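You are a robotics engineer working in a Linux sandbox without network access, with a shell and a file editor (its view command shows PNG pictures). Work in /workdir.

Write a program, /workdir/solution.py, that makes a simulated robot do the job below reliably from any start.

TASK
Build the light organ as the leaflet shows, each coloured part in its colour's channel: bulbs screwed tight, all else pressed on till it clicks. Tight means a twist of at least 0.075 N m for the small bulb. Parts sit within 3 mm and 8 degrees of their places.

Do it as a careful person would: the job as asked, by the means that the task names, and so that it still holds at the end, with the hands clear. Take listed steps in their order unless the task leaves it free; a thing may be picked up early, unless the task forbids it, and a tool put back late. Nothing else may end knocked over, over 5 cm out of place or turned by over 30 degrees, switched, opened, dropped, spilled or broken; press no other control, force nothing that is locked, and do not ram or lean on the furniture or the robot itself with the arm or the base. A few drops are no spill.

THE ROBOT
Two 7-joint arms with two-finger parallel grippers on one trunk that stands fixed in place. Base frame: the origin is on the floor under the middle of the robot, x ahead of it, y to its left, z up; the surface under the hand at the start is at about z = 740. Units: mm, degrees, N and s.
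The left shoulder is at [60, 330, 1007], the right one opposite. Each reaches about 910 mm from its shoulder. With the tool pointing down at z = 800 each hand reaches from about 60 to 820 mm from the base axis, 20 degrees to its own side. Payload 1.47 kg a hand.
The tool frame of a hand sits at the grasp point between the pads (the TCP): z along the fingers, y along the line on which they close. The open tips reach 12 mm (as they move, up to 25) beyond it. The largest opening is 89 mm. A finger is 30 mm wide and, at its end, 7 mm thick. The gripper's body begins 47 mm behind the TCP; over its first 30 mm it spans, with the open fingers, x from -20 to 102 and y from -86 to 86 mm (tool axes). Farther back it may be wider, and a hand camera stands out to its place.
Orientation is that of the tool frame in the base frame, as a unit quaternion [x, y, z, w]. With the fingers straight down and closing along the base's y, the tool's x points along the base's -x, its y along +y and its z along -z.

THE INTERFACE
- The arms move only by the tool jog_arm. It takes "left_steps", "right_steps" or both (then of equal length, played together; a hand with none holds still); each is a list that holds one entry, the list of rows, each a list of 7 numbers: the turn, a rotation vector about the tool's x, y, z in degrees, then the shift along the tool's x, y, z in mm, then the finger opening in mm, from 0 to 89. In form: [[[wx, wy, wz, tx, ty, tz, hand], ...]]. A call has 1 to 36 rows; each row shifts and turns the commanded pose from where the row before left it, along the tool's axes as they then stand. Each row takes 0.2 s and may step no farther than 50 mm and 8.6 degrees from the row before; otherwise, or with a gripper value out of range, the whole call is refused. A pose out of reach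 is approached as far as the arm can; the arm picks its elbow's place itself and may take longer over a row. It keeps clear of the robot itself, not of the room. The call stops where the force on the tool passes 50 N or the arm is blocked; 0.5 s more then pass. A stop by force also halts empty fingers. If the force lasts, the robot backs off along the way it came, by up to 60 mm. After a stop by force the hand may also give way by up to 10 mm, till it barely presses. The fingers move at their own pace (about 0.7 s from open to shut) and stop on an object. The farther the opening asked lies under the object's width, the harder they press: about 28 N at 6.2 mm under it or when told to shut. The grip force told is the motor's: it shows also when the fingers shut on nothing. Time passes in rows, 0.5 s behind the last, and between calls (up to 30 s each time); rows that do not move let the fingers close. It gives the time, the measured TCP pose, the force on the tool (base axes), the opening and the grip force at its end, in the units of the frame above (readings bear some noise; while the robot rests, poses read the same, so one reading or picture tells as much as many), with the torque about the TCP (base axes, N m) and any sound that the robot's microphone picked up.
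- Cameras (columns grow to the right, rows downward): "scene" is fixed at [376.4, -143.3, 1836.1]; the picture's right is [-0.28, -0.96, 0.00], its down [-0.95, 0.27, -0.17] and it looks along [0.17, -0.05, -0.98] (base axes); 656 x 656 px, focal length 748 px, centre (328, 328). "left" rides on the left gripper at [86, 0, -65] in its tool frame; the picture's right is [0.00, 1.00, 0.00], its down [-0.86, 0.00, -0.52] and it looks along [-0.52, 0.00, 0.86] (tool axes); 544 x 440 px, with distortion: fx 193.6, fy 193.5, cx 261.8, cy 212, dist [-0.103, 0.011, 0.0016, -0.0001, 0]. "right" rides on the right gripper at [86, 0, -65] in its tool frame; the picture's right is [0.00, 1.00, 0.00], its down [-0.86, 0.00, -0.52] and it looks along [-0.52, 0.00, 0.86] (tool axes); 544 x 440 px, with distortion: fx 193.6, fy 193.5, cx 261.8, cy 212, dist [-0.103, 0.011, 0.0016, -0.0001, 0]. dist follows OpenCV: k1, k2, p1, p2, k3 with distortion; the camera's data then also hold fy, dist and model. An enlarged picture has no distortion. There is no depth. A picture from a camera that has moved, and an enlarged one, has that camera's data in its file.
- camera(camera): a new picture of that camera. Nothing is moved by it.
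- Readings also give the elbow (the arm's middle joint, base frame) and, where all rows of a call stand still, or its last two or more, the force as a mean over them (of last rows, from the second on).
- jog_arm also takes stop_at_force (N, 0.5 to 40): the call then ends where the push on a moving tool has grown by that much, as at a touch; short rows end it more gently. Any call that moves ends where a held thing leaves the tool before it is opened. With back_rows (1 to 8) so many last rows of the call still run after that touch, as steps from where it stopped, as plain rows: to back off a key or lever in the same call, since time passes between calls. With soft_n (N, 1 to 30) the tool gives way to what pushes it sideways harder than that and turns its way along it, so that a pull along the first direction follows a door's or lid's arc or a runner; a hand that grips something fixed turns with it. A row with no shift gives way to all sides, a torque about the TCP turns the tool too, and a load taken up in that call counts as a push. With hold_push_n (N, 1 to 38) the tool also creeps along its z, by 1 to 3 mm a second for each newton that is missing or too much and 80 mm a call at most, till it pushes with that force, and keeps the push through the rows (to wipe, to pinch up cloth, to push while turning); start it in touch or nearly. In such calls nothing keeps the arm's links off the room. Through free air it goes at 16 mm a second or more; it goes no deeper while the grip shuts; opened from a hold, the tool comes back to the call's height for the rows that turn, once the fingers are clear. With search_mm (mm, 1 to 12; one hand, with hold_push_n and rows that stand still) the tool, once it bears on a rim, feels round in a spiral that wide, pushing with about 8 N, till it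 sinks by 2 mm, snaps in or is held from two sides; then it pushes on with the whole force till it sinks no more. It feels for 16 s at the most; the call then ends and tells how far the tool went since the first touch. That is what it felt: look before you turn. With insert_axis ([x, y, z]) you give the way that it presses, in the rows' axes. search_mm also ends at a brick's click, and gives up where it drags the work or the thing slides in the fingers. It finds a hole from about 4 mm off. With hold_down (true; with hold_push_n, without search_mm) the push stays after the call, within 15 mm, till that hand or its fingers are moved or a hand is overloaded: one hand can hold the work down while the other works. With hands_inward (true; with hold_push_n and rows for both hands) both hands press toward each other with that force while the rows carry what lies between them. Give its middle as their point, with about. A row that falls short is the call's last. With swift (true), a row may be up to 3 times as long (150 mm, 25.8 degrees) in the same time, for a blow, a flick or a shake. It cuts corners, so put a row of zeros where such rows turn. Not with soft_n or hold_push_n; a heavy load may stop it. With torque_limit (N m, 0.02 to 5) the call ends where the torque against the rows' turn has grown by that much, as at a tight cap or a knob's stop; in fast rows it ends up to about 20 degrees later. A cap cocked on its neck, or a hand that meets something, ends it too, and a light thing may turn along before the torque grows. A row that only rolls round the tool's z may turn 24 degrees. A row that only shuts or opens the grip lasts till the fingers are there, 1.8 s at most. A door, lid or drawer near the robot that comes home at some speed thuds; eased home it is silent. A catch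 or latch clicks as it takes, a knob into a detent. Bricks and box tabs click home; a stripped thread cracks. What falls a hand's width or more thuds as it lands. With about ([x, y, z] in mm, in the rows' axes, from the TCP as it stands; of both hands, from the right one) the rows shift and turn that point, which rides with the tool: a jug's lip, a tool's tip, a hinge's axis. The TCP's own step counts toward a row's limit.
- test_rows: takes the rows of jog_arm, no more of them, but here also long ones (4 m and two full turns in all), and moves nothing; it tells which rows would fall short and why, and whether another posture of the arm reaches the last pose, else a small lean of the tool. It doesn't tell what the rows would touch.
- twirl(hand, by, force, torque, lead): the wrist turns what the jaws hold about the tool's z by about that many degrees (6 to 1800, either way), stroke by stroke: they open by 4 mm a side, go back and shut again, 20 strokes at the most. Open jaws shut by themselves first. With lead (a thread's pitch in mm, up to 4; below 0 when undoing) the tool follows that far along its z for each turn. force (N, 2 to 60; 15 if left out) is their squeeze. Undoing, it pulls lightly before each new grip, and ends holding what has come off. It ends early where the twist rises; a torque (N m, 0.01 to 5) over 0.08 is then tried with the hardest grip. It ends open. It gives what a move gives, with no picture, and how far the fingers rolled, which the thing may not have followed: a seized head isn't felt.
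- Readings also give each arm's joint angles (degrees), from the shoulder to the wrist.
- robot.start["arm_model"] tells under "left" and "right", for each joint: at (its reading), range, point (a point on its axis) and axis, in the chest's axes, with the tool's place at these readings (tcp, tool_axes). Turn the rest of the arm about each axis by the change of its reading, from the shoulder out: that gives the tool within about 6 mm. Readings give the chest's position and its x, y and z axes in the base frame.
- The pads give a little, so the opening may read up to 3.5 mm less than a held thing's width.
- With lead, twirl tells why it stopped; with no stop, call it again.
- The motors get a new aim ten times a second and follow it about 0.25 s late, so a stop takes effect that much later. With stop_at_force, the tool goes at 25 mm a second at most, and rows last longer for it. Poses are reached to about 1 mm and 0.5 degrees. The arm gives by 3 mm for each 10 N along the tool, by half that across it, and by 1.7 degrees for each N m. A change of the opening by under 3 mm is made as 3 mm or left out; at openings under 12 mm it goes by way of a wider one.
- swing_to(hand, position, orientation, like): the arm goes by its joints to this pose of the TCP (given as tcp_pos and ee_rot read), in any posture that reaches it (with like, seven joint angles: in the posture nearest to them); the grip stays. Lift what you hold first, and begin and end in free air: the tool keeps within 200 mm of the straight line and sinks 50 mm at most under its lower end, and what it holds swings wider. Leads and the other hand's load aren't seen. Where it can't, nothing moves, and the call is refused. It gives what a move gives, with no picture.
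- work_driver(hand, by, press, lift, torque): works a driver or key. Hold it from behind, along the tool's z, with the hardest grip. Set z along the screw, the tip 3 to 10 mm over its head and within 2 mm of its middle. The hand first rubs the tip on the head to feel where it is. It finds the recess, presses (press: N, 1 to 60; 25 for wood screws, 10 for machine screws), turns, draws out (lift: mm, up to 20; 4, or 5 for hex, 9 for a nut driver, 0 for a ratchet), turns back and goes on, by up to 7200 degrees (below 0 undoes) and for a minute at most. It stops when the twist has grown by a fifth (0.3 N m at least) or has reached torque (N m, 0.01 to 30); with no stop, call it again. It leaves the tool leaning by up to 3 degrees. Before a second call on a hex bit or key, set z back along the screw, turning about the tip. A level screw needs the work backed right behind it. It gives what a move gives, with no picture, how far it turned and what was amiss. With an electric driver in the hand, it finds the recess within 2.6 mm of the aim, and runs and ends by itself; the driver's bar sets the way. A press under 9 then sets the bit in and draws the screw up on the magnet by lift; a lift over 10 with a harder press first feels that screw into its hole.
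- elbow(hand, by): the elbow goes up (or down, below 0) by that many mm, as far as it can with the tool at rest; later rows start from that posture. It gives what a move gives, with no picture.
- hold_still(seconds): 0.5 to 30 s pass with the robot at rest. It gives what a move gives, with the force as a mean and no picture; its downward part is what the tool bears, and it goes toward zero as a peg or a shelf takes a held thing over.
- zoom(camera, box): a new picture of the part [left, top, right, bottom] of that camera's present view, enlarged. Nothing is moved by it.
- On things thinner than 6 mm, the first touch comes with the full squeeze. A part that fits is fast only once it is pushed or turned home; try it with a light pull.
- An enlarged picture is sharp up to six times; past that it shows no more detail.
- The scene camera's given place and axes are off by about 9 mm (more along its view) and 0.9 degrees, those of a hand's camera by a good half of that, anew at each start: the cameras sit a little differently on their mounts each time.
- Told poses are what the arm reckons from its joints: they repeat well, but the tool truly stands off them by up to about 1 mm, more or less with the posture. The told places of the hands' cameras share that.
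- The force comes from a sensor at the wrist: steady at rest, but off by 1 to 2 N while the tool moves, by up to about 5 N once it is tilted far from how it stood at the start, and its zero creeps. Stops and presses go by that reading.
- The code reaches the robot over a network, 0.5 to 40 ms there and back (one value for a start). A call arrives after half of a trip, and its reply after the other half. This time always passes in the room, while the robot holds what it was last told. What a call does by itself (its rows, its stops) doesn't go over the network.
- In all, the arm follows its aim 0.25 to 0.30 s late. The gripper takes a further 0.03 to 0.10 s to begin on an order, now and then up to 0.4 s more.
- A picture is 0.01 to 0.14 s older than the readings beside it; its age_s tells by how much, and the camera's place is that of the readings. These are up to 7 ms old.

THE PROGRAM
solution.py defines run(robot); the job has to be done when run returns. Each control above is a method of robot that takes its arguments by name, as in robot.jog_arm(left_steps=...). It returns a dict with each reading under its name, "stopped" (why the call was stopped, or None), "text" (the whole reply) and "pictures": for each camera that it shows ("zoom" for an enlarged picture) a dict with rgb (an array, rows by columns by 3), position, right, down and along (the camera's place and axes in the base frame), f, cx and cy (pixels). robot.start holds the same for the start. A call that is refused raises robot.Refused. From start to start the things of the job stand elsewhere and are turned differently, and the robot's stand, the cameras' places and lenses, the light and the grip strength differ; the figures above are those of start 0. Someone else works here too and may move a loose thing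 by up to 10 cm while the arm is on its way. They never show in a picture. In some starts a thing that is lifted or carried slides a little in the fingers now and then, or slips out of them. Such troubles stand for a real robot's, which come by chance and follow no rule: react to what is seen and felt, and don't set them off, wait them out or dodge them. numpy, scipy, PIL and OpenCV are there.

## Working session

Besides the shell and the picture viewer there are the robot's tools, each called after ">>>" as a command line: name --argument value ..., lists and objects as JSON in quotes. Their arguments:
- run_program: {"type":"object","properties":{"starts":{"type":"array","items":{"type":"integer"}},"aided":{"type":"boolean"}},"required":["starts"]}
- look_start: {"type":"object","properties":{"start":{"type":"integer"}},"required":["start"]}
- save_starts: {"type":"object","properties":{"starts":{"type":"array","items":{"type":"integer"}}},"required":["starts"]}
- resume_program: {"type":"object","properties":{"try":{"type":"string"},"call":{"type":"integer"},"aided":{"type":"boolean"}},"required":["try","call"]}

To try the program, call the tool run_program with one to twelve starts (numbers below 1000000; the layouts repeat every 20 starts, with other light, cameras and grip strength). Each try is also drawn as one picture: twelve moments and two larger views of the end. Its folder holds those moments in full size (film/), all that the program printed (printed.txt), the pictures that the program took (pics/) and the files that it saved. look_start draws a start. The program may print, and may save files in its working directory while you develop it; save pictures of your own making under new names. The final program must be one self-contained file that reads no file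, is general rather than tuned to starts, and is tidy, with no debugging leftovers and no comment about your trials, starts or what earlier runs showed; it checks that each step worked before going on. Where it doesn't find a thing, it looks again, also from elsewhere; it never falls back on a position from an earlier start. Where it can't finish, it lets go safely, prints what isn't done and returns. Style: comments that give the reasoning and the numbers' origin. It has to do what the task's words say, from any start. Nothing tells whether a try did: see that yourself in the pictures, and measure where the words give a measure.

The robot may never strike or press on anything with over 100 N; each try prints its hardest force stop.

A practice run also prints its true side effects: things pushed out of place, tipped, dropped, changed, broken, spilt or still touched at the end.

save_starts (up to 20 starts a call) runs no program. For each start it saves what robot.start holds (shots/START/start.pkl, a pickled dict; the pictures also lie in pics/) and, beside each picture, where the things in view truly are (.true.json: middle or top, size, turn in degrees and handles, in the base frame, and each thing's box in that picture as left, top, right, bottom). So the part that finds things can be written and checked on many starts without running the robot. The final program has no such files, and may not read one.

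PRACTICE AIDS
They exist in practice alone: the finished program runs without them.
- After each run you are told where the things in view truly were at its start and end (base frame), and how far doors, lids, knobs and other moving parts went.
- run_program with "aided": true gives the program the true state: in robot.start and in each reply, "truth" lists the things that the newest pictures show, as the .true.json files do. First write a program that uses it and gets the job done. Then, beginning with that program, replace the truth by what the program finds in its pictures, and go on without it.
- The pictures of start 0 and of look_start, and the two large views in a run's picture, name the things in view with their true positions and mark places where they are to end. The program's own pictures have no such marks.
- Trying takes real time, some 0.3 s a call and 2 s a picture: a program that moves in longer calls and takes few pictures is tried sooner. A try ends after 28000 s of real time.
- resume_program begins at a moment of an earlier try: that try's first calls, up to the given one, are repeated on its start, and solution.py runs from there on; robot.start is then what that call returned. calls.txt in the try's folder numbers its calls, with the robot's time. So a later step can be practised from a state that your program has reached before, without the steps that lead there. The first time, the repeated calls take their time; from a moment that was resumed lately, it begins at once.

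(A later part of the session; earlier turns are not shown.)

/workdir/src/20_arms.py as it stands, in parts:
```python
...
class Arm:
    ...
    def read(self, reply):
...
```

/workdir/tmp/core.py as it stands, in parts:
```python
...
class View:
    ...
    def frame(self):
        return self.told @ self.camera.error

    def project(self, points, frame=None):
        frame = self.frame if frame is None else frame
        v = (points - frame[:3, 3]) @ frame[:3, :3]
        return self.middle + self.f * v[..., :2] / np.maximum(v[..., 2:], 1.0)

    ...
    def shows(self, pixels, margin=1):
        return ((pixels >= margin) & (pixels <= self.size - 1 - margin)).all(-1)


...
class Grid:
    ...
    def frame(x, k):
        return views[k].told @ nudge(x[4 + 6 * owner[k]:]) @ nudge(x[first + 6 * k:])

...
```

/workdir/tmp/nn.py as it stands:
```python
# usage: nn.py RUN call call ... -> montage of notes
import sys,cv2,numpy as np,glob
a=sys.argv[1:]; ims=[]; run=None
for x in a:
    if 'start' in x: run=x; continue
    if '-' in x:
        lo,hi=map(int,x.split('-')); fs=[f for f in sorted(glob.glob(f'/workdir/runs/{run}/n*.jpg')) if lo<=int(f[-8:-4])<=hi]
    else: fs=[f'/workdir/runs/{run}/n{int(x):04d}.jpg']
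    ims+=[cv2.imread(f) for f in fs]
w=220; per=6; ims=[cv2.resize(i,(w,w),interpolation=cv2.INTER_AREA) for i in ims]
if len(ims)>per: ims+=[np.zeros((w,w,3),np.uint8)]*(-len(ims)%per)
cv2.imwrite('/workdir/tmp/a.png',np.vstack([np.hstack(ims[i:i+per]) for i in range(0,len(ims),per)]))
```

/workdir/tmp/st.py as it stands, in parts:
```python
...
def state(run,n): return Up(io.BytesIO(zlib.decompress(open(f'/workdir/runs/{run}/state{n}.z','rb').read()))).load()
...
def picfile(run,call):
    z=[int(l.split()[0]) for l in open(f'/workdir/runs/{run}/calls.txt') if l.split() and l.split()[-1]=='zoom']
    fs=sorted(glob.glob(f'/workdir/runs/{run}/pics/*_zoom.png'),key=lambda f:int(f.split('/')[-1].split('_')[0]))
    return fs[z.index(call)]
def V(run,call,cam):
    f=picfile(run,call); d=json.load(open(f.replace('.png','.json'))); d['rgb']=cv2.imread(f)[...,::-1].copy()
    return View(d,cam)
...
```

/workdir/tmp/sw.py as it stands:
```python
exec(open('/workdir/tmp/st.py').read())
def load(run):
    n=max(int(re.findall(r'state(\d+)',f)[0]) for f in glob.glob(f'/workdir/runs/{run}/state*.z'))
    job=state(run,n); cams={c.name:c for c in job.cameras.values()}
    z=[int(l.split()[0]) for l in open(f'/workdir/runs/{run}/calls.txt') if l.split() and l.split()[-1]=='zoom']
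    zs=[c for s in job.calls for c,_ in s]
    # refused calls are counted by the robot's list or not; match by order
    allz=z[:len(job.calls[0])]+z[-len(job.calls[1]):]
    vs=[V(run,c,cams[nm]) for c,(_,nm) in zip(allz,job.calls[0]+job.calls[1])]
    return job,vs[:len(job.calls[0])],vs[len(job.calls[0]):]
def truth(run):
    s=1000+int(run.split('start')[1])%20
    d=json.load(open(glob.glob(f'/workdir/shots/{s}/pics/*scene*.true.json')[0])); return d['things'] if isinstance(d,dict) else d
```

```bash
cd /workdir; grep -E "^The |While|Stopped|AGAIN|NOT HOME|Traceback|Error|^  \[|MISSING|stock|NO SWING" runs/026_start*/log.txt | sed 's/runs.026_start//; s/.log.txt//' | cut -c1-230; echo; sed -n '/^fuse 2/,$p' runs/026_start1014/log.txt | cut -c1-200 | head -70
```

```text
1010:  stock 18 [('yellow fader cap', [385.0, -360.0], 0.72, True), ('fuse', [516.0, 307.0], 0.59, False), ('yellow fader cap', [540.0, 192.0], 0.46, False)] @74
1010:MISSING []
1011:  stock 18 [('yellow fader cap', [470.0, -383.0], 0.75, True), ('fuse', [516.0, 307.0], 0.6, False), ('yellow fader cap', [541.0, 250.0], 0.46, False)] @74
1011:  [422 jog_arm t=654.9] stopped in row 14 (right hand): the held thing left the tool; the commanded pose is now the measured one
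1011:  [422 heard] thud
1011:The fader cap of the red channel: it has slipped out of the fingers
1011:  NO SWING left [182.3 -180.0 1036.1] @431
1011:  [883 jog_arm t=1597.4] stopped in row 20 (left hand): the held thing left the tool; the commanded pose is now the measured one
1011:The filter card of the red channel: it has slipped out of the fingers
1011:  [961 jog_arm t=1717.6] stopped in row 8 (right hand): the held thing left the tool; the commanded pose is now the measured one
1011:The filter card of the red channel: it has slipped out of the fingers
1011:  NO SWING left [182.3 -180.0 1036.1] @969
1011:MISSING []
1012:  stock 17 [('yellow filter card', [417.0, -118.0], 0.65, True), ('fuse', [820.0, -463.0], 0.62, False), ('yellow fader cap', [539.0, 198.0], 0.47, False)] @74
1012:  NO SWING left [182.3 -180.0 1036.1] @74
1012:  stock 18 [('fuse', [820.0, -464.0], 0.6, False), ('fuse', [739.0, 98.0], 0.47, False)] @122
1012:  [846 jog_arm t=1521.5] stopped in row 3 (right hand): the force on the tool passed its limit at 50 N (the readings are from after the stop); the commanded pose is now the measured one
1012:MISSING []
1013:  stock 18 [('yellow fader cap', [541.0, 85.0], 0.57, False), ('fuse', [158.0, -948.0], 0.51, False), ('yellow fader cap', [540.0, 196.0], 0.48, False)] @74
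1013:MISSING []
1014:  stock 18 [('fuse', [783.0, -571.0], 0.65, False)] @74
1014:The fuse of the red channel: it is not where it was
1014:  NO SWING left [182.3 -180.0 1036.1] @88
1014:The fuse of the blue channel: it is not where it was
1014:The fuse of the blue channel: it is not where it was
1014:The fuse of the blue channel: it is out of reach
1014:  NO SWING left [182.3 -180.0 1036.1] @372
1014:The fuse of the blue channel: it is not where it was
1014:The fuse of the blue channel: it is not where it was
1014:  NO SWING left [182.3 -180.0 1036.1] @560
1014:The fuse of the blue channel: it is not where it was
1014:Stopped not every fuse could be fitted
1014:Traceback (most recent call last):
1014:MISSING [('fuse', 2), ('relay', 0), ('relay', 1), ('relay', 2), ('fader cap', 0), ('fader cap', 1), ('fader cap', 2), ('bulb', 0), ('bulb', 1), ('bulb', 2), ('filter card', 0), ('filter card', 1), ('filter card', 2), ('dome',
1015:  stock 18 [('fuse', [516.0, 307.0], 0.61, False)] @70
1015:The fuse of the yellow channel: the fingers met something on their way down
1015:  NO SWING left [182.3 -180.0 1036.1] @125
1015:MISSING []
1017:  stock 18 [] @74
1017:MISSING []
1018:  stock 18 [('yellow fader cap', [540.0, 86.0], 0.45, False)] @74
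1018:MISSING []
1019:  stock 18 [('yellow filter card', [334.0, -441.0], 0.75, True), ('relay', [789.0, -219.0], 0.73, True), ('fuse', [507.0, 308.0], 0.58, False), ('fuse', [739.0, 156.0], 0.46, False)] @74
1019:The relay of the blue channel: the fingers closed to 0.0 mm instead of 19
1019:  NO SWING left [182.3 -180.0 1036.1] @343
1019:MISSING []
1056:  stock 18 [('fuse', [517.0, 306.0], 0.62, False), ('yellow fader cap', [540.0, 248.0], 0.47, False), ('fuse', [738.0, 153.0], 0.47, False)] @74
1056:MISSING []

fuse 2 t=351.8 @222
  candidates 726,-136:0.75 519,206:0.59 645,148:0.25 645,93:0.19 595,148:0.16 739,48:0.47 @222
  aside 0.31 0.37 [0.0 0.0 1.0] None None @228
The fuse of the blue channel: it is not where it was
  SETBACK  @228
  sweep 24 @287
  survey 1 [1.1 0.3 0.4] @287
fuse 2 t=423.7 @287
  candidates 726,-136:0.47 618,421:0.17 645,148:0.21 595,148:0.17 645,92:0.20 @293
  aside 0.3 0.37 [-0.0 -0.0 1.0] None None @298
The fuse of the blue channel: it is not where it was
  SETBACK  @298
  sweep 24 @358
  survey 1 [-0.0 -0.1 0.3] @358
fuse 2 t=538.8 @358
  candidates 726,-136:0.22 783,-608:0.59 595,148:0.31 644,149:0.30 595,92:0.19 @364
The fuse of the blue channel: it is out of reach
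  SETBACK  @364
  NO SWING left [182.3 -180.0 1036.1] @372
  sweep 23 @420
  survey 1 [1.4 0.0 -0.2] @420
fuse 2 t=632.3 @420
  candidates 726,-136:0.32 504,213:0.55 538,207:0.54 645,148:0.26 738,52:0.53 645,93:0.23 @426
  aside 0.11 0.11 [-0.0 0.0 1.0] None None @431
The fuse of the blue channel: it is not where it was
  SETBACK  @431
  sweep 24 @490
  survey 1 [-1.6 0.0 0.2] @490
fuse 2 t=742.4 @490
  sweep 24 @546
  survey 1 [0.0 -0.0 0.5] @546
  candidates 726,-136:0.21 595,148:0.33 744,511:0.36 645,149:0.27 595,92:0.15 644,92:0.09 721,71:0.41 723,107:0.47 715,95:0.29 716,63:0.31 595,100:-0.06 733,105:0.29 729,66:0.26 733,44:0.24 725,40:0.2
  aside 0.28 0.22 [-1.0 0.0 0.0] 0.36 [4.1 -5.0 38.0] @551
The fuse of the blue channel: it is not where it was
  SETBACK  @551
  NO SWING left [182.3 -180.0 1036.1] @560
  sweep 23 @608
  survey 1 [1.2 -0.3 -0.1] @608
fuse 2 t=923.3 @608
  candidates 726,-136:0.31 94,-997:0.46 645,148:0.26 519,206:0.54 645,93:0.20 738,52:0.51 @614
  aside 0.3 0.28 [0.0 0.0 1.0] 0.28 [27.3 13.6 91.3] @619
The fuse of the blue channel: it is not where it was
  SETBACK  @619
  sweep 24 @678
  survey 1 [-1.2 0.2 0.3] @678
Stopped not every fuse could be fitted
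Traceback (most recent call last):
  File "solution.py", line 2149, in body
    try: step()
         ~~~~^^
  File "solution.py", line 2058, in build
    raise Setback(f"not every {kind.name} could be fitted")
<run_path>.Setback: not every fuse could be fitted
MISSING [('fuse', 2), ('relay', 0), ('relay', 1), ('relay', 2), ('fader cap', 0), ('fader cap', 1), ('fader cap', 2), ('bulb', 0), ('bulb', 1), ('bulb', 2), ('filter card', 0), ('filter card', 1), ('f
END t=1038.7 @678
```

```bash
cd /workdir && sed -n '/stock/,/^fuse 2/p' runs/026_start1014/log.txt | cut -c1-200 | head -12; python3 tmp/nn.py 026_start1014 74-619
```

```text
  stock 18 [('fuse', [783.0, -571.0], 0.65, False)] @74
  board [577.3 -339.7 762.1] -90.05 @74
fuse 0 t=94.4 @74
  candidates 725,-136:0.94 404,-273:0.92 513,-37:0.89 @74
  aside 0.39 0.26 [-0.0 -0.0 1.0] False False @79
The fuse of the red channel: it is not where it was
  SETBACK  @79
  NO SWING left [182.3 -180.0 1036.1] @88
  sweep 23 @136
  survey 1 [0.8 0.2 -0.3] @136
fuse 0 t=194.0 @136
  candidates 404,-273:1.00 726,-136:0.75 513,-37:0.92 519,206:0.59 645,148:0.25 645,93:0.19 595,148:0.16 739,48:0.47 @136
```

View /workdir/tmp/a.png

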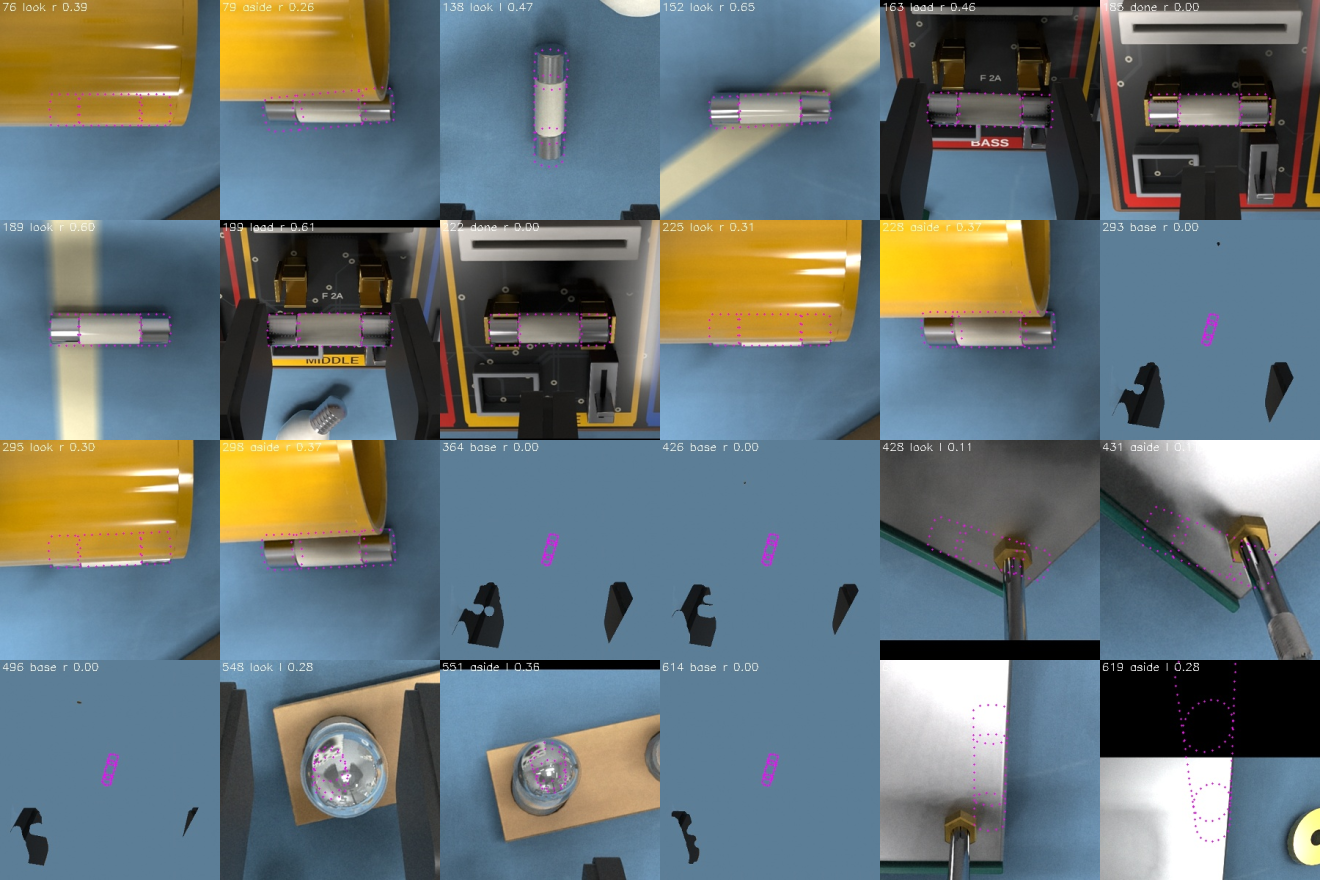

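```bash
cd /workdir && cat >> tmp/sw.py <<'E'
def zooms(run): return [int(l.split()[0]) for l in open(f'/workdir/runs/{run}/calls.txt') if l.split() and l.split()[-1]=='zoom']
def VV(run,job,call):
    d=json.load(open(picfile(run,call).replace('.png','.json'))); p=np.array(d['position'])
    return d,p
def first_sweep(run):
    n=min(int(re.findall(r'state(\d+)',f)[0]) for f in glob.glob(f'/workdir/runs/{run}/state*.z'))
    job=state(run,n); z=zooms(run)[:24]
    return job,[V(run,c,job.cameras[job.left if k<12 else job.right]) for k,c in enumerate(z)]
E
cat > tmp/t38.py <<'E'
exec(open('/workdir/tmp/sw.py').read())
job,vs=first_sweep('026_start1014')
c=np.array([720,47,740.]); ims=[]
for tgt in ((720,47),(519,212)):
  c=np.array([*tgt,760.]); r=[]
  for v in sorted(vs,key=lambda v:-np.linalg.norm(v.frame[:2,3]-c[:2])):
    if v.shows(v.project(c),25):
        im=v.rgb.copy()
        for h in range(0,101,20): cv2.circle(im,tuple(v.project(np.r_[c[:2],740+h]).round().astype(int)),1,(255,0,255),-1)
        r.append(cv2.resize(cv2.getRectSubPix(im,(150,150),tuple(v.project(c+[0,0,20]))),(360,360),interpolation=cv2.INTER_CUBIC))
  ims.append(np.hstack((r+[r[0]*0]*4)[:4]))
cv2.imwrite('/workdir/tmp/a.png',np.clip(np.vstack(ims),0,255).astype(np.uint8)[...,::-1])
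E
python3 tmp/t38.py
```

```text
(no output)
```

View /workdir/tmp/a.png

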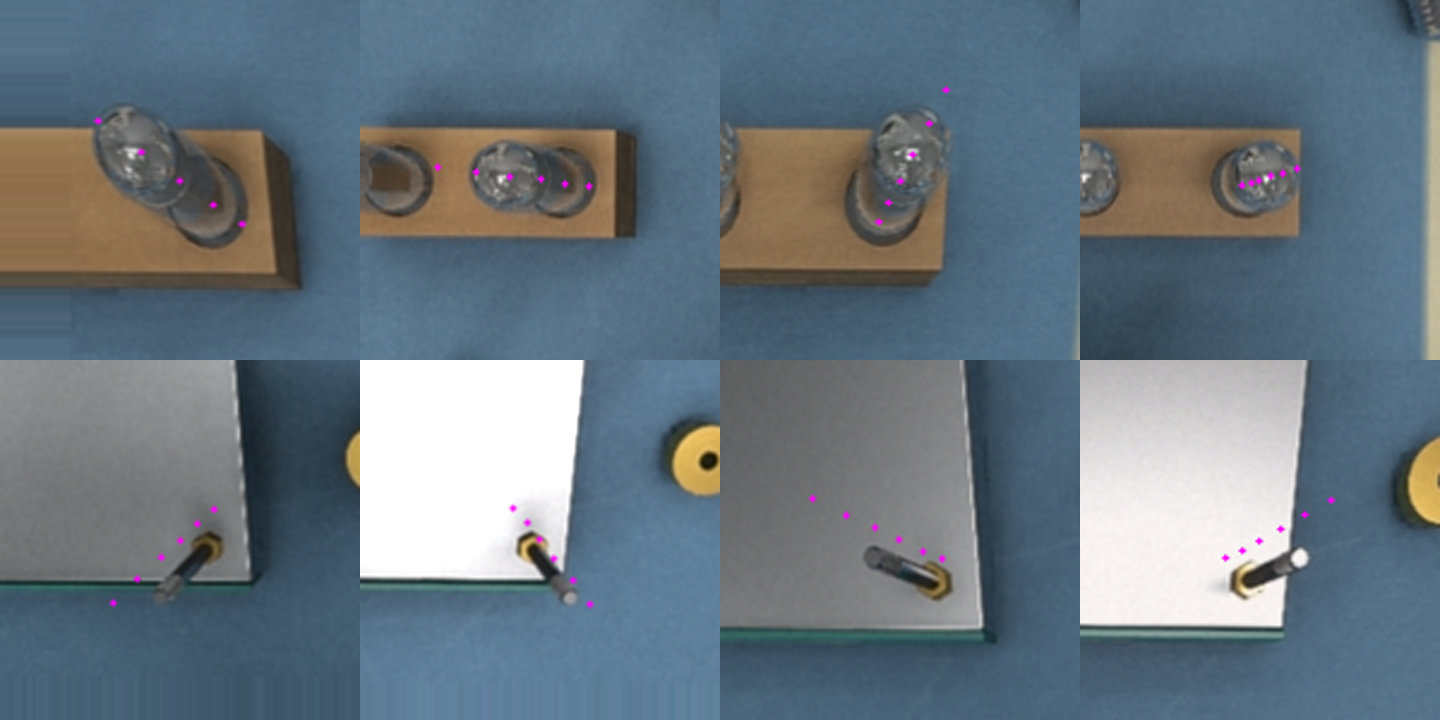

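```bash
cd /workdir && grep -h "fetch" runs/01[89]*/log.txt runs/026*/log.txt | grep -v "clash 0" | cut -c1-100; grep -c fetch runs/026*/log.txt | tr '\n' ' '; echo; grep -B6 -A6 "fingers met" runs/026_start1015/log.txt | cut -c1-150; grep -B6 -A6 "closed to 0.0" runs/026_start1019/log.txt | cut -c1-150; cat > tmp/t39.py <<'E'
exec(open('/workdir/tmp/sw.py').read())
ims=[]
for run,tgt in (('026_start1014',(783,-571)),('026_start1012',(820,-463)),('026_start1012',(417,-118))):
  job,vs=first_sweep(run)
  c=np.array([*tgt,745.]); r=[]
  for v in vs:
    if v.shows(v.project(c),0):
        im=v.rgb.copy(); cv2.circle(im,tuple(v.project(c).round().astype(int)),2,(255,0,255),-1)
        r.append(cv2.resize(cv2.getRectSubPix(im,(150,150),tuple(v.project(c))),(240,240),interpolation=cv2.INTER_CUBIC))
  ims.append(np.hstack((r+[r[0]*0]*5)[:5]))
cv2.imwrite('/workdir/tmp/a.png',np.clip(np.vstack(ims),0,255).astype(np.uint8)[...,::-1])
E
python3 tmp/t39.py
```

```text
  fetch right 10 skew 0 play 2.5 clash 4 @48
  fetch right 0 skew 0 play 2.5 clash 8 @155
  fetch right 30 skew 0 play 5 clash 67 @341
  fetch right 20 skew 0 play 2.5 clash 1 @434
  fetch right 40 skew -20 play 5 clash 77 @1282
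runs/026_start1010/log.txt:9 runs/026_start1011/log.txt:12 runs/026_start1012/log.txt:10 runs/026_start1013/log.txt:10 runs/026_start1014/log.txt:1 runs/026_start1015/log.txt:9 runs/026_start1017/log.txt:11 runs/026_start1018/log.txt:10 runs/026_start1019/log.txt:11 runs/026_start1056/log.txt:12 
   held False [-0.1 0.1] 16.09 [-0.5 -0.1 0.4] @92
   press 4.88 -> 0.28 at 13 True @102
fuse 1 t=169.1 @107
  candidates 433,-347:0.98 768,-112:0.97 @109
  fetch right 0 skew 0 play 5 clash 0 @114
  touched 45.72 @116
The fuse of the yellow channel: the fingers met something on their way down
  SETBACK  @116
  NO SWING left [182.3 -180.0 1036.1] @125
  sweep 23 @173
  survey 0.97 [0.8 0.2 -0.2] @173
fuse 1 t=253.0 @173
  candidates 433,-347:0.69 768,-112:0.82 598,247:0.19 645,192:0.21 609,135:0.17 592,136:0.17 @173
   light [1.2 1.3] 10.79 [0.0 0.1 6.2] @300
   held False [1.1 1.1] 10.89 [-0.4 -0.2 3.6] @308
   press 1.77 -> 0.67 at 22.6 True @320
relay 2 t=502.6 @325
  candidates 789,-219:0.73 @327
  fetch right 10 skew 0 play 5 clash 0 @329
The relay of the blue channel: the fingers closed to 0.0 mm instead of 19
  SETBACK  @333
  NO SWING left [182.3 -180.0 1036.1] @343
  sweep 23 @391
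  survey 0.94 [0.1 -1.1 0.5] @391
relay 2 t=581.5 @391
  candidates 788,-150:0.88 @391
```

View /workdir/tmp/a.png

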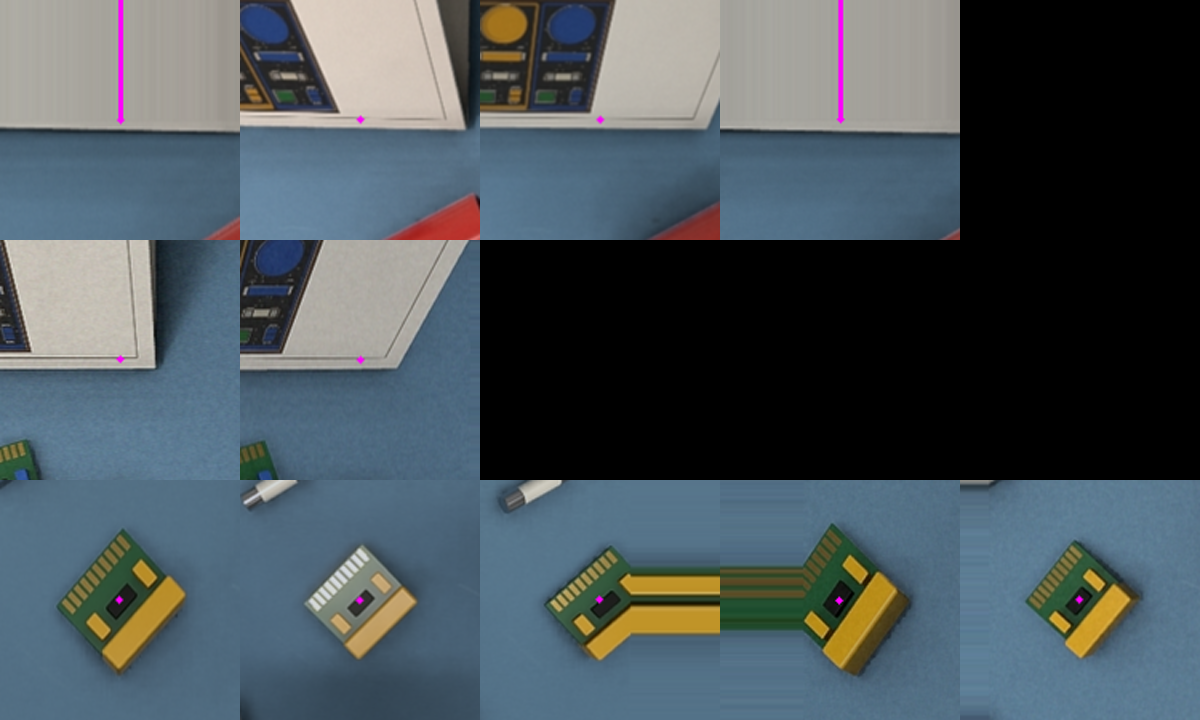

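```bash
cd /workdir && cp -r src tmp/src_v6 && cp solution.py tmp/solution_v6_dev.py && wc -l src/* && cat src/00_doc.py src/10_geometry.py src/20_arms.py
```

```text
    12 src/00_doc.py
   112 src/10_geometry.py
   236 src/20_arms.py
   169 src/30_views.py
   164 src/40_board.py
   230 src/50_parts.py
   155 src/60_bench.py
   143 src/70_grips.py
   285 src/80_workplace.py
   258 src/85_hands.py
   316 src/90_job.py
  2080 total
"""Builds the light organ in the leaflet's order: fuses, relays, fader caps, bulbs,
filter cards and domes, each coloured part in the channel of its colour.

The hand cameras look over the bench, and the printed outlines on the base calibrate
them. Parts are found by fitting models of them to enlarged pictures. A part that
lies on its side is picked up by
the left hand and passed to the right one, which does all the fitting. A push fit
counts as done when it has clicked and its top is felt at the right height, a bulb
when it has reached its torque and its height. After any setback the hands are
cleared, the bench is surveyed anew and the part is tried again.
"""

from functools import lru_cache
from itertools import product

import cv2
import numpy as np
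from scipy.optimize import least_squares
from scipy.spatial.transform import Rotation

# --------------------------------------------------------------------------
# Geometry. A pose is a 4 x 4 matrix; lengths are mm and angles degrees.
# --------------------------------------------------------------------------

EX, EY, EZ = np.eye(3)
TABLE = 740.0  # height of the bench, from the robot's description


def rot(vector):
    return Rotation.from_rotvec(vector, degrees=True).as_matrix()


def rotvec(matrix):
    return Rotation.from_matrix(matrix).as_rotvec(degrees=True)


def pose(place=(0, 0, 0), turn=None):
    out = np.eye(4)
    out[:3, 3] = place
    if turn is not None:
        out[:3, :3] = turn
    return out


def nudge(six):
    """A small pose from a shift and a rotation vector."""
    return pose(six[:3], rot(six[3:6]))


def inv(t):
    return pose(-t[:3, :3].T @ t[:3, 3], t[:3, :3].T)


def apply(t, points):
    return np.asarray(points, float) @ t[:3, :3].T + t[:3, 3]


def shifted(t, by):
    """The pose moved along the base's axes."""
    return pose(t[:3, 3] + by, t[:3, :3])


def backed(t, by):
    """A tool pose drawn back along its fingers."""
    return shifted(t, -by * t[:3, 2])


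def at_height(t, z):
    return shifted(t, (z - t[2, 3]) * EZ)


def unit(v):
    return np.asarray(v, float) / np.linalg.norm(v)


def wrap(angle):
    return (angle + 180.0) % 360.0 - 180.0


def heading(v):
    return np.degrees(np.arctan2(v[1], v[0]))


def level(angle):
    return np.array([np.cos(np.radians(angle)), np.sin(np.radians(angle)), 0.0])


def angle_between(a, b):
    return np.degrees(np.arccos(np.clip(unit(a) @ unit(b), -1, 1)))


def turn_onto(a, b):
    """The shortest rotation that takes direction a to direction b."""
    axis = np.cross(a, b)
    if np.linalg.norm(axis) < 1e-9:
        return np.eye(3)
    return rot(unit(axis) * angle_between(a, b))


def tool_turn(yaw, pitch=0.0, roll=0.0):
    """Fingers down with the camera towards yaw; pitch lifts the camera's side."""
    return rot(yaw * EZ) @ np.diag([1.0, -1.0, -1.0]) @ rot(roll * EX) @ rot(pitch * EY)


def yaw_and_lean(turn):
    """Splits a tool's orientation into a yaw and the lean that follows it."""
    lean = turn_onto(-EZ, turn[:, 2])
    return heading(lean.T @ turn[:, 0]), rotvec(lean)


def box_corners(size, centre=(0, 0, 0)):
    signs = np.array([[x, y, z] for x in (-1, 1) for y in (-1, 1) for z in (-1, 1)])
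    return signs * np.asarray(size) / 2 + centre


def revolved(profile, sides=24):
    """Points of a body of revolution about z, from its (z, radius) profile."""
    return np.array([r * level(a) + z * EZ for z, r in profile for a in np.arange(sides) * 360 / sides])


class Setback(Exception):
    """A step did not work; the caller looks again and tries anew."""


# --------------------------------------------------------------------------
# The arms
# --------------------------------------------------------------------------

CAMERA_AT = np.array([86.0, 0.0, -65.0])  # hand camera in the tool frame
CAMERA_ALONG = unit([-0.5175, 0.0, 0.8557])
FINGER_HALF = 15.0  # half the width of a finger
WIDE = 89.0
ROW_MM, ROW_DEG, MAX_ROWS = 45.0, 8.3, 36  # just inside the limits of jog_arm

# Force per mm that the aim lies beyond a touch (outwards, sideways, up), as felt
# on the bench. Aiming straight down also pushes outwards, which jams a card.
STIFFNESS = np.array([[2.2, 0.0, -1.25], [0.0, 1.9, 0.0], [-1.25, 0.0, 3.2]])


def tip_reach(gap):
    """How far the tips stand beyond the TCP; felt on the bench at each opening."""
    return float(np.interp(gap, [0, 15, 30, 50, 70, 89], [24.3, 25.0, 24.8, 22.6, 18.7, 12.3]))


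class Arm:
    """One arm: its kinematics, its readings and the pose it was last told."""

    def __init__(self, robot, name):
        self.robot, self.name = robot, name
        model = robot.start["arm_model"][name]
        chest = np.array(robot.start["chest position"])
        self.zero = np.array(model["at"])
        self.range = np.array(model["range"])
        self.points = np.array(model["point"]) + chest
        self.axes = np.array([unit(a) for a in model["axis"]])
        self.tool = pose(model["tcp"] + chest, rot(rotvec(np.array(model["tool_axes"]).T)))
        self.shoulder = self.points[0]
        self.hand = -1 if name == "left" else 1  # the left arm is the mirror image
        self.clicked = False  # whether a click was heard since this was last cleared
        self.load = None  # the part in the fingers, in the tool frame
        self.rest = None  # how the tool is turned when the load can be set down
        self.read(robot.start)
        self.tare()
        self.told, self.opening = self.pose, min(WIDE, self.gap)

    def read(self, reply):
        key = self.name + "_"
        self.pose = pose(reply[key + "tcp_pos"], Rotation.from_quat(reply[key + "ee_rot"]).as_matrix())
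        self.gap = reply[key + "finger_gap"]
        self.squeeze = reply[key + "grip_force"]
        self.force = np.array(reply[key + "wrist_force"])
        self.torque = np.array(reply[key + "ft_torque"])
        self.joints = np.array(reply[key + "joint angles"])
        self.clicked |= any(word in str(reply.get("heard")) for word in ("snap", "click"))
        return reply

    def forward(self, joints):
        """The tool's pose, and a point on each joint's axis with that axis."""
        turns = rot(self.axes * (joints - self.zero)[:, None])
        t, points, axes = np.eye(4), [], []
        for point, axis, turn in zip(self.points, self.axes, turns):
            points.append(apply(t, point))
            axes.append(t[:3, :3] @ axis)
            t = t @ pose(point - turn @ point, turn)
        return t @ self.tool, np.array(points), np.array(axes)

    def azimuth(self, t):
        return heading(backed(t, 250)[:3, 3] - self.shoulder)  # the wrist is 250 mm back

    def roll(self, t):
        """Yaw of the hand against the arm's plane; the last joint follows it."""
        return wrap(yaw_and_lean(t[:3, :3])[0] - self.azimuth(t))

    def posture(self, t):
        """Joint angles for this pose with the elbow up, or None where there are none."""
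        if np.linalg.norm(backed(t, 247)[:3, 3] - self.shoulder) > 730:
            return None
        q = np.array([self.hand * self.azimuth(t), 10, 0, 100, 0, 70, -self.hand * self.roll(t)])
        free = [0, 1, 3, 4, 5, 6]
        low, high = self.range[:, 0] + 5, self.range[:, 1] - 5
        low[3] = 38  # the elbow is straight at 23 degrees; stay clear of that
        for _ in range(30):
            tool, points, axes = self.forward(q)
            error = np.r_[(t[:3, 3] - tool[:3, 3]) / 300, np.radians(rotvec(t[:3, :3] @ tool[:3, :3].T))]
            if np.linalg.norm(error) < 3e-3:
                return q
            jac = np.vstack([np.cross(axes, tool[:3, 3] - points).T / 300, axes.T])[:, free]
            step = np.degrees(jac.T @ np.linalg.solve(jac @ jac.T + 2e-4 * np.eye(6), error))
            q[free] += step * min(1.0, 25 / abs(step).max())
            q = np.clip(q, low, high)
        return None

    def line(self, start, end, mm=ROW_MM, deg=ROW_DEG, roll=None):
        """Poses along a straight line. Given the wrist's present roll, the hand
        yaws the way round that keeps the last joint inside its range."""
        yaw0, lean0 = yaw_and_lean(start[:3, :3])
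        yaw1, lean1 = yaw_and_lean(end[:3, :3])
        swing = wrap(yaw1 - yaw0)
        if roll is not None:
            wanted = self.roll(end) - roll + wrap(self.azimuth(end) - self.azimuth(start))
            swing = wanted + wrap(swing - wanted)
        way = end[:3, 3] - start[:3, 3]
        turn = np.hypot(swing, 1.2 * np.linalg.norm(lean1 - lean0))
        n = max(1, int(np.ceil(max(np.linalg.norm(way) / mm, turn / deg))))
        while True:
            poses = [pose(start[:3, 3] + s * way, rot(lean0 + s * (lean1 - lean0)) @ tool_turn(yaw0 + s * swing))
                     for s in np.arange(n + 1) / n]
            if all(np.linalg.norm(rotvec(a[:3, :3].T @ b[:3, :3])) <= ROW_DEG + 0.2
                   for a, b in zip(poses, poses[1:])):
                return poses[1:]
            n += 1

    def route(self, *stops):
        """Poses through several stops, minding the range of the last joint."""
        guess = -self.hand * self.joints[6]
        roll = guess + wrap(self.roll(self.told) - guess)
        poses = [self.told]
        for stop in stops:
            if np.allclose(stop[:3, :3], poses[-1][:3, :3], atol=0.05) and \
                    np.linalg.norm(stop[:2, 3] - poses[-1][:2, 3]) < 60:
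                poses += self.line(poses[-1], stop)
            else:
                poses += self.line(poses[-1], stop, roll=roll)
                roll = self.roll(stop)
        return poses[1:]

    def rows(self, poses):
        rows, last = [], self.told
        for t in poses:
            step = inv(last) @ t
            rows.append([*map(float, rotvec(step[:3, :3])), *map(float, step[:3, 3]), float(self.opening)])
            last = t
        return rows

    def jog(self, poses, **options):
        """Plays the poses as rows and returns the reply of the last call."""
        for i in range(0, len(poses), MAX_ROWS):
            chunk = poses[i:i + MAX_ROWS]
            reply = self.read(self.robot.jog_arm(**{self.name + "_steps": [self.rows(chunk)]}, **options))
            self.told = chunk[-1]
            if "left the tool" in str(reply["stopped"]) or (self.load is not None and self.gap < 3):
                raise Setback("it has slipped out of the fingers")
            if reply["stopped"] or "hold_push_n" in options:
                self.told = self.pose  # the robot's own aim is now where the tool is
                break
        return reply

    def miss(self, goal):
        """How far the tool is from the goal; a degree counts as two millimetres."""
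        off = inv(goal) @ self.pose
        return max(np.linalg.norm(off[:3, 3]), 2 * np.linalg.norm(rotvec(off[:3, :3])))

    def move(self, *stops, opening=None, within=1.5):
        """Moves through free air and comes to rest. Rows are steps from the robot's
        own aim, so errors add up; what the readings show to be left is made up for."""
        if opening is not None:
            self.opening = float(np.clip(opening, 0, WIDE))
        for _ in range(4):
            reply = self.jog(self.route(*stops) + [stops[-1]] * 2)
            if reply["stopped"] or self.miss(stops[-1]) < within:
                break
            self.told, stops = self.pose, stops[-1:]
        if reply["stopped"] or self.miss(stops[-1]) > 3:
            raise Setback(f"the {self.name} arm fell short by {self.miss(stops[-1]):.0f} mm: {reply['stopped']}")

    def retreat(self, by):
        """Draws away from a touch. While pushing, the robot's aim is not where the
        tool is, so afterwards the aim is taken from the readings."""
        self.jog(self.line(self.told, shifted(self.told, by), 15) + [shifted(self.told, by)] * 2)
        self.told = self.pose

    def feel(self, end, force, mm=5.0):
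        """Moves till the tool is pushed with that force; tells whether it was."""
        return bool(self.jog(self.line(self.told, end, mm), stop_at_force=force)["stopped"])

    def tare(self):
        self.free_force, self.free_torque = self.force, self.torque

    def bear(self, force):
        """One step towards pushing straight down with that force and no other."""
        outwards = rot(self.azimuth(self.pose) * EZ)
        missing = force * EZ - (self.force - self.free_force)
        step = -outwards @ np.linalg.solve(STIFFNESS, outwards.T @ missing)
        return self.jog([shifted(self.told, step)] * 3)

    def push(self, force, floor):
        """Presses harder and harder, up to that force, till something clicks or the
        TCP is down at the floor. Tells the force that it got to."""
        for _ in range(16):
            now = (self.force - self.free_force)[2]
            if self.clicked or now > force - 1.2 or self.pose[2, 3] < floor:
                break
            self.bear(min(force, max(now, 0) + 7))
        return (self.force - self.free_force)[2]

    def ease(self):
        """Takes the strain out of the arm, so that nothing springs when the fingers open."""
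        for _ in range(3):
            if np.linalg.norm(self.force - self.free_force - EZ) < 1.5:
                break
            self.bear(1)

    def pressure_point(self, z):
        """Where on the level plane at z the push on the tool acts."""
        force, torque = self.force - self.free_force, 1000 * (self.torque - self.free_torque)
        down = (z - self.pose[2, 3]) * EZ
        return self.pose[:3, 3] + down + np.cross(EZ, torque - np.cross(down, force)) / max(force[2], 1.0)

    def fingers(self, opening):
        self.opening = float(np.clip(opening, 0, WIDE))
        return self.jog([self.told] * 3)

    def twirl(self, **options):
        reply = self.read(self.robot.twirl(hand=self.name, **options))
        self.told, self.opening = self.pose, self.gap
        return reply

    def swing(self, t):
        """Goes by the joints, which also brings the elbow back up. Tells whether there was a way."""
        like = self.posture(t)
        if like is None:
            return False
        try:
            reply = self.read(self.robot.swing_to(
                hand=self.name, position=t[:3, 3].tolist(), like=like.tolist(),
                orientation=Rotation.from_matrix(t[:3, :3]).as_quat().tolist()))
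        except self.robot.Refused:
            log('  NO SWING', self.name, t[:3, 3])  #D
            return False
        self.told = self.pose if reply["stopped"] else t
        if reply["stopped"]:
            raise Setback(f"the {self.name} arm was stopped: {reply['stopped']}")
        return True


def viewing_pose(target, turn, distance):
    """The tool pose whose camera has the target straight ahead at that distance."""
    return pose(target - turn @ (CAMERA_AT + distance * CAMERA_ALONG), turn)
```

```bash
cd /workdir && cat src/60_bench.py
```

```text
# --------------------------------------------------------------------------
# What lies where on the bench
# --------------------------------------------------------------------------

BENCH = Grid((180, -880), (1040, 480), 1.0)  # all that either arm can reach
RACK_HEIGHT = 26.0  # the tallest rack; also taken for anything unknown


def disc(diameter):
    return cv2.getStructuringElement(cv2.MORPH_ELLIPSE, (diameter, diameter))


def opened(mask, diameter):
    return cv2.morphologyEx(mask.astype(np.uint8), cv2.MORPH_OPEN, disc(diameter)).astype(bool)


def closed(mask, diameter):
    return cv2.morphologyEx(mask.astype(np.uint8), cv2.MORPH_CLOSE, disc(diameter)).astype(bool)


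def tidied(mask):
    """Fills what has only its rim out of the glare. Then closing bridges a cap's
    stripe, and opening drops specks and the tape's edges."""
    mask = mask.astype(np.uint8)
    contours = cv2.findContours(mask, cv2.RETR_EXTERNAL, cv2.CHAIN_APPROX_SIMPLE)[0]
    cv2.drawContours(mask, [contour for contour in contours if cv2.contourArea(contour) < 1400], -1, 1, -1)
    return opened(closed(opened(mask, 3), 4), 5)


def blobs(mask):
    """The area and the middle cell of each connected patch."""
    _, _, stats, middles = cv2.connectedComponentsWithStats(mask.astype(np.uint8))
    return zip(stats[1:, cv2.CC_STAT_AREA], middles[1:])


def large_white(rgb):
    """The cells that show the leaflet or an arm: white patches far larger than a bulb."""
    mask = np.zeros(rgb.shape[:2], np.uint8)
    white = opened(tone(rgb, "grey") > 0.5, 7).astype(np.uint8)
    for contour in cv2.findContours(white, cv2.RETR_EXTERNAL, cv2.CHAIN_APPROX_SIMPLE)[0]:
        if cv2.contourArea(contour) > 4000:
            cv2.drawContours(mask, [contour], -1, 1, -1)
    return mask.astype(bool)


def brass(rgb, cell):
    """Whether a yellow patch is brass, which is 1.3 times as red as the bench is light; a cap is twice."""
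    patch, around = (cv2.getRectSubPix(rgb, (size, size), tuple(cell)) for size in (15, 61))
    return np.percentile(patch[..., 0], 75) < 1.55 * np.median(around.mean(-1))


def sightings(view, solids):
    """The patches in a view that have the tone and the size of a part, each with
    its middle pixel. solids are convex things known to stand there."""
    z = TABLE + 10
    corners = view.on_plane(view.size * np.array([[0, 0], [0, 1], [1, 0], [1, 1]]), z)[:, :2]
    grid = Grid(corners.min(0), corners.max(0), 1.0)
    rgb = grid.mosaic([view], z)
    for points in solids:
        rgb[grid.cover(view.on_plane(view.project(points), z))] = BENCH_RGB
    rgb[large_white(rgb)] = BENCH_RGB
    return [(kind, colour, view, view.project(np.r_[grid.place(cell), z]))
            for kind, colour in KIT for area, cell in blobs(tidied(kind.mask(rgb, colour)))
            if kind.area[0] < area < kind.area[1] and not (kind is CAP and colour == "yellow" and brass(rgb, cell))]


def confirmed(views, part):
    """The part fitted to all views that show it, and judged by the best two: glare
    may spoil one view of a real part, but a look-alike fits from one side only."""
    views = [view for view in views if view.shows(view.project(part.centre))]
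    if not views:
        return part.at(part.pose)
    part, fits = fit_part(views, part, (3, 2, 1.5)), []
    for view in views:
        fit = fit_part([view], part, (1.5,), NUDGED)
        fits.append((fit.support, fit.score * view.shows(view.project(part.points)).mean() ** 0.5))
    part.support, part.score = np.sort(fits, axis=0)[-2:].mean(0) * (1 if len(fits) > 1 else 0.75)
    return part


def find_parts(views, solids, lost=None):
    """The parts on the bench that the views show. Of the lost kind and colour,
    poor fits count too. A small model may fit a piece of a large part, so the
    large ones are tried first, and of two in one place the longer outline wins."""
    fits, seen = [], [sighting for view in views for sighting in sightings(view, solids)]
    for kind, colour, view, pixel in sorted(seen, key=lambda s: (-s[0].radius, np.linalg.norm(s[3] - s[2].size / 2))):
        there = [fit for fit in fits if inside(pixel[None], view.project(fit.points), 0)[0]]
        if all(fit.likeness < 0.8 or fit.standing for fit in there) and sum(fit.kind is kind for fit in there) < 3:
            guesses = fits_by_rest([view], kind, colour, lambda z: view.on_plane(pixel, z))
            fits.append(max((confirmed(views, guess) for guess in guesses), key=lambda fit: fit.support))
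    parts = []
    for part in sorted(fits, key=lambda part: -part.support):
        wanted = (part.kind, part.colour) == lost
        rivals = [other for other in parts if not wanted or other.kind is part.kind or other.likeness > 0.75]
        if part.likeness > (0.15 if wanted else 0.45) and not any(overlap(part, other) for other in rivals):
            parts.append(part)
    return parts


def find_lodged(views, grid, kind, colour):
    """A part that lies on or against something, or None. Laid flat on the plane
    at the part's height, views from different sides show it in the same place."""
    masks, best = [kind.mask(view.smooth, colour).astype(np.float32) for view in views], (0, None)
    for z in TABLE + np.arange(4, 90, 3):
        for area, cell in blobs(tidied(np.min([grid.warp(view, mask, z) for view, mask in zip(views, masks)], 0) > 0.5)):
            if max(best[0], kind.area[0] / 2) < area < kind.area[1]:
                best = (area, np.r_[grid.place(cell), z])
    if best[1] is None:
        return None
    part = best_fit(views, kind, colour, lambda z: best[1], FREE)
    part.lodged = True
    return part


def overlap(a, b):
    """Whether the middle of one of the parts lies within the other's footprint."""
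    return any(inside(p.centre[None, :2], q.points[:, :2], 0)[0] for p, q in ((a, b), (b, a)))


def fixtures(views, solids):
    """Heights over the bench of all that the views show besides the solids: the
    racks, the leaflets and the neighbour's things. What stands upright covers
    its footprint from every side."""
    shown, covered = np.zeros((2, *BENCH.shape), np.float32)
    for view in views:
        rgb, clear = view.smooth, np.ones(view.smooth.shape[:2], np.float32)
        warmth = (rgb[..., 0] - rgb[..., 2]) / (rgb.mean(-1) + 10)  # bench -0.42, tape 0.2, wood 0.5
        tape = (abs(warmth - 0.2) < 0.06) & (rgb.mean(-1) > 110)
        thing = (warmth > -0.2) & ~tape | (tone(rgb, "green") + tone(rgb, "blue") > 0.5)
        for points in solids:
            clear[view.cover(points, 3)] = 0
        shown += BENCH.warp(view, clear, TABLE + 2)
        covered += BENCH.warp(view, clear * thing, TABLE + 2)
    standing = opened(covered > 0.6 * shown + 0.01, 5)
    white = large_white(np.where(standing[..., None], BENCH.mosaic(views, TABLE), BENCH_RGB.astype(np.float32)))
    return np.maximum(closed(standing, 9) * np.float32(RACK_HEIGHT), leaflets(closed(white, 15)))


def leaflets(white):
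    """Heights of the leaflets at the far side. Each rises at 60 degrees from the
    edge of its white patch that faces the robot, as only that edge is on the bench."""
    heights = np.zeros(BENCH.shape, np.float32)
    places = BENCH.place(np.dstack(np.indices(BENCH.shape)[::-1]))
    patches = (white & (places[..., 0] > 700)).astype(np.uint8)
    for contour in cv2.findContours(patches, cv2.RETR_EXTERNAL, cv2.CHAIN_APPROX_SIMPLE)[0]:
        corners = BENCH.place(cv2.approxPolyDP(cv2.convexHull(contour), 4, True)[:, 0])
        for a, b in zip(corners, np.roll(corners, -1, 0)):
            length = np.linalg.norm(b - a)
            if length > 20 and a[1] - b[1] < -0.85 * length:
                along = unit(b - a)
                span, back = (places - a) @ along, (places - a) @ [along[1], -along[0]]
                np.maximum(heights, np.minimum(1.8 * back, 320), out=heights, where=abs(span - length / 2) < length / 2 + 6)
    return heights
```

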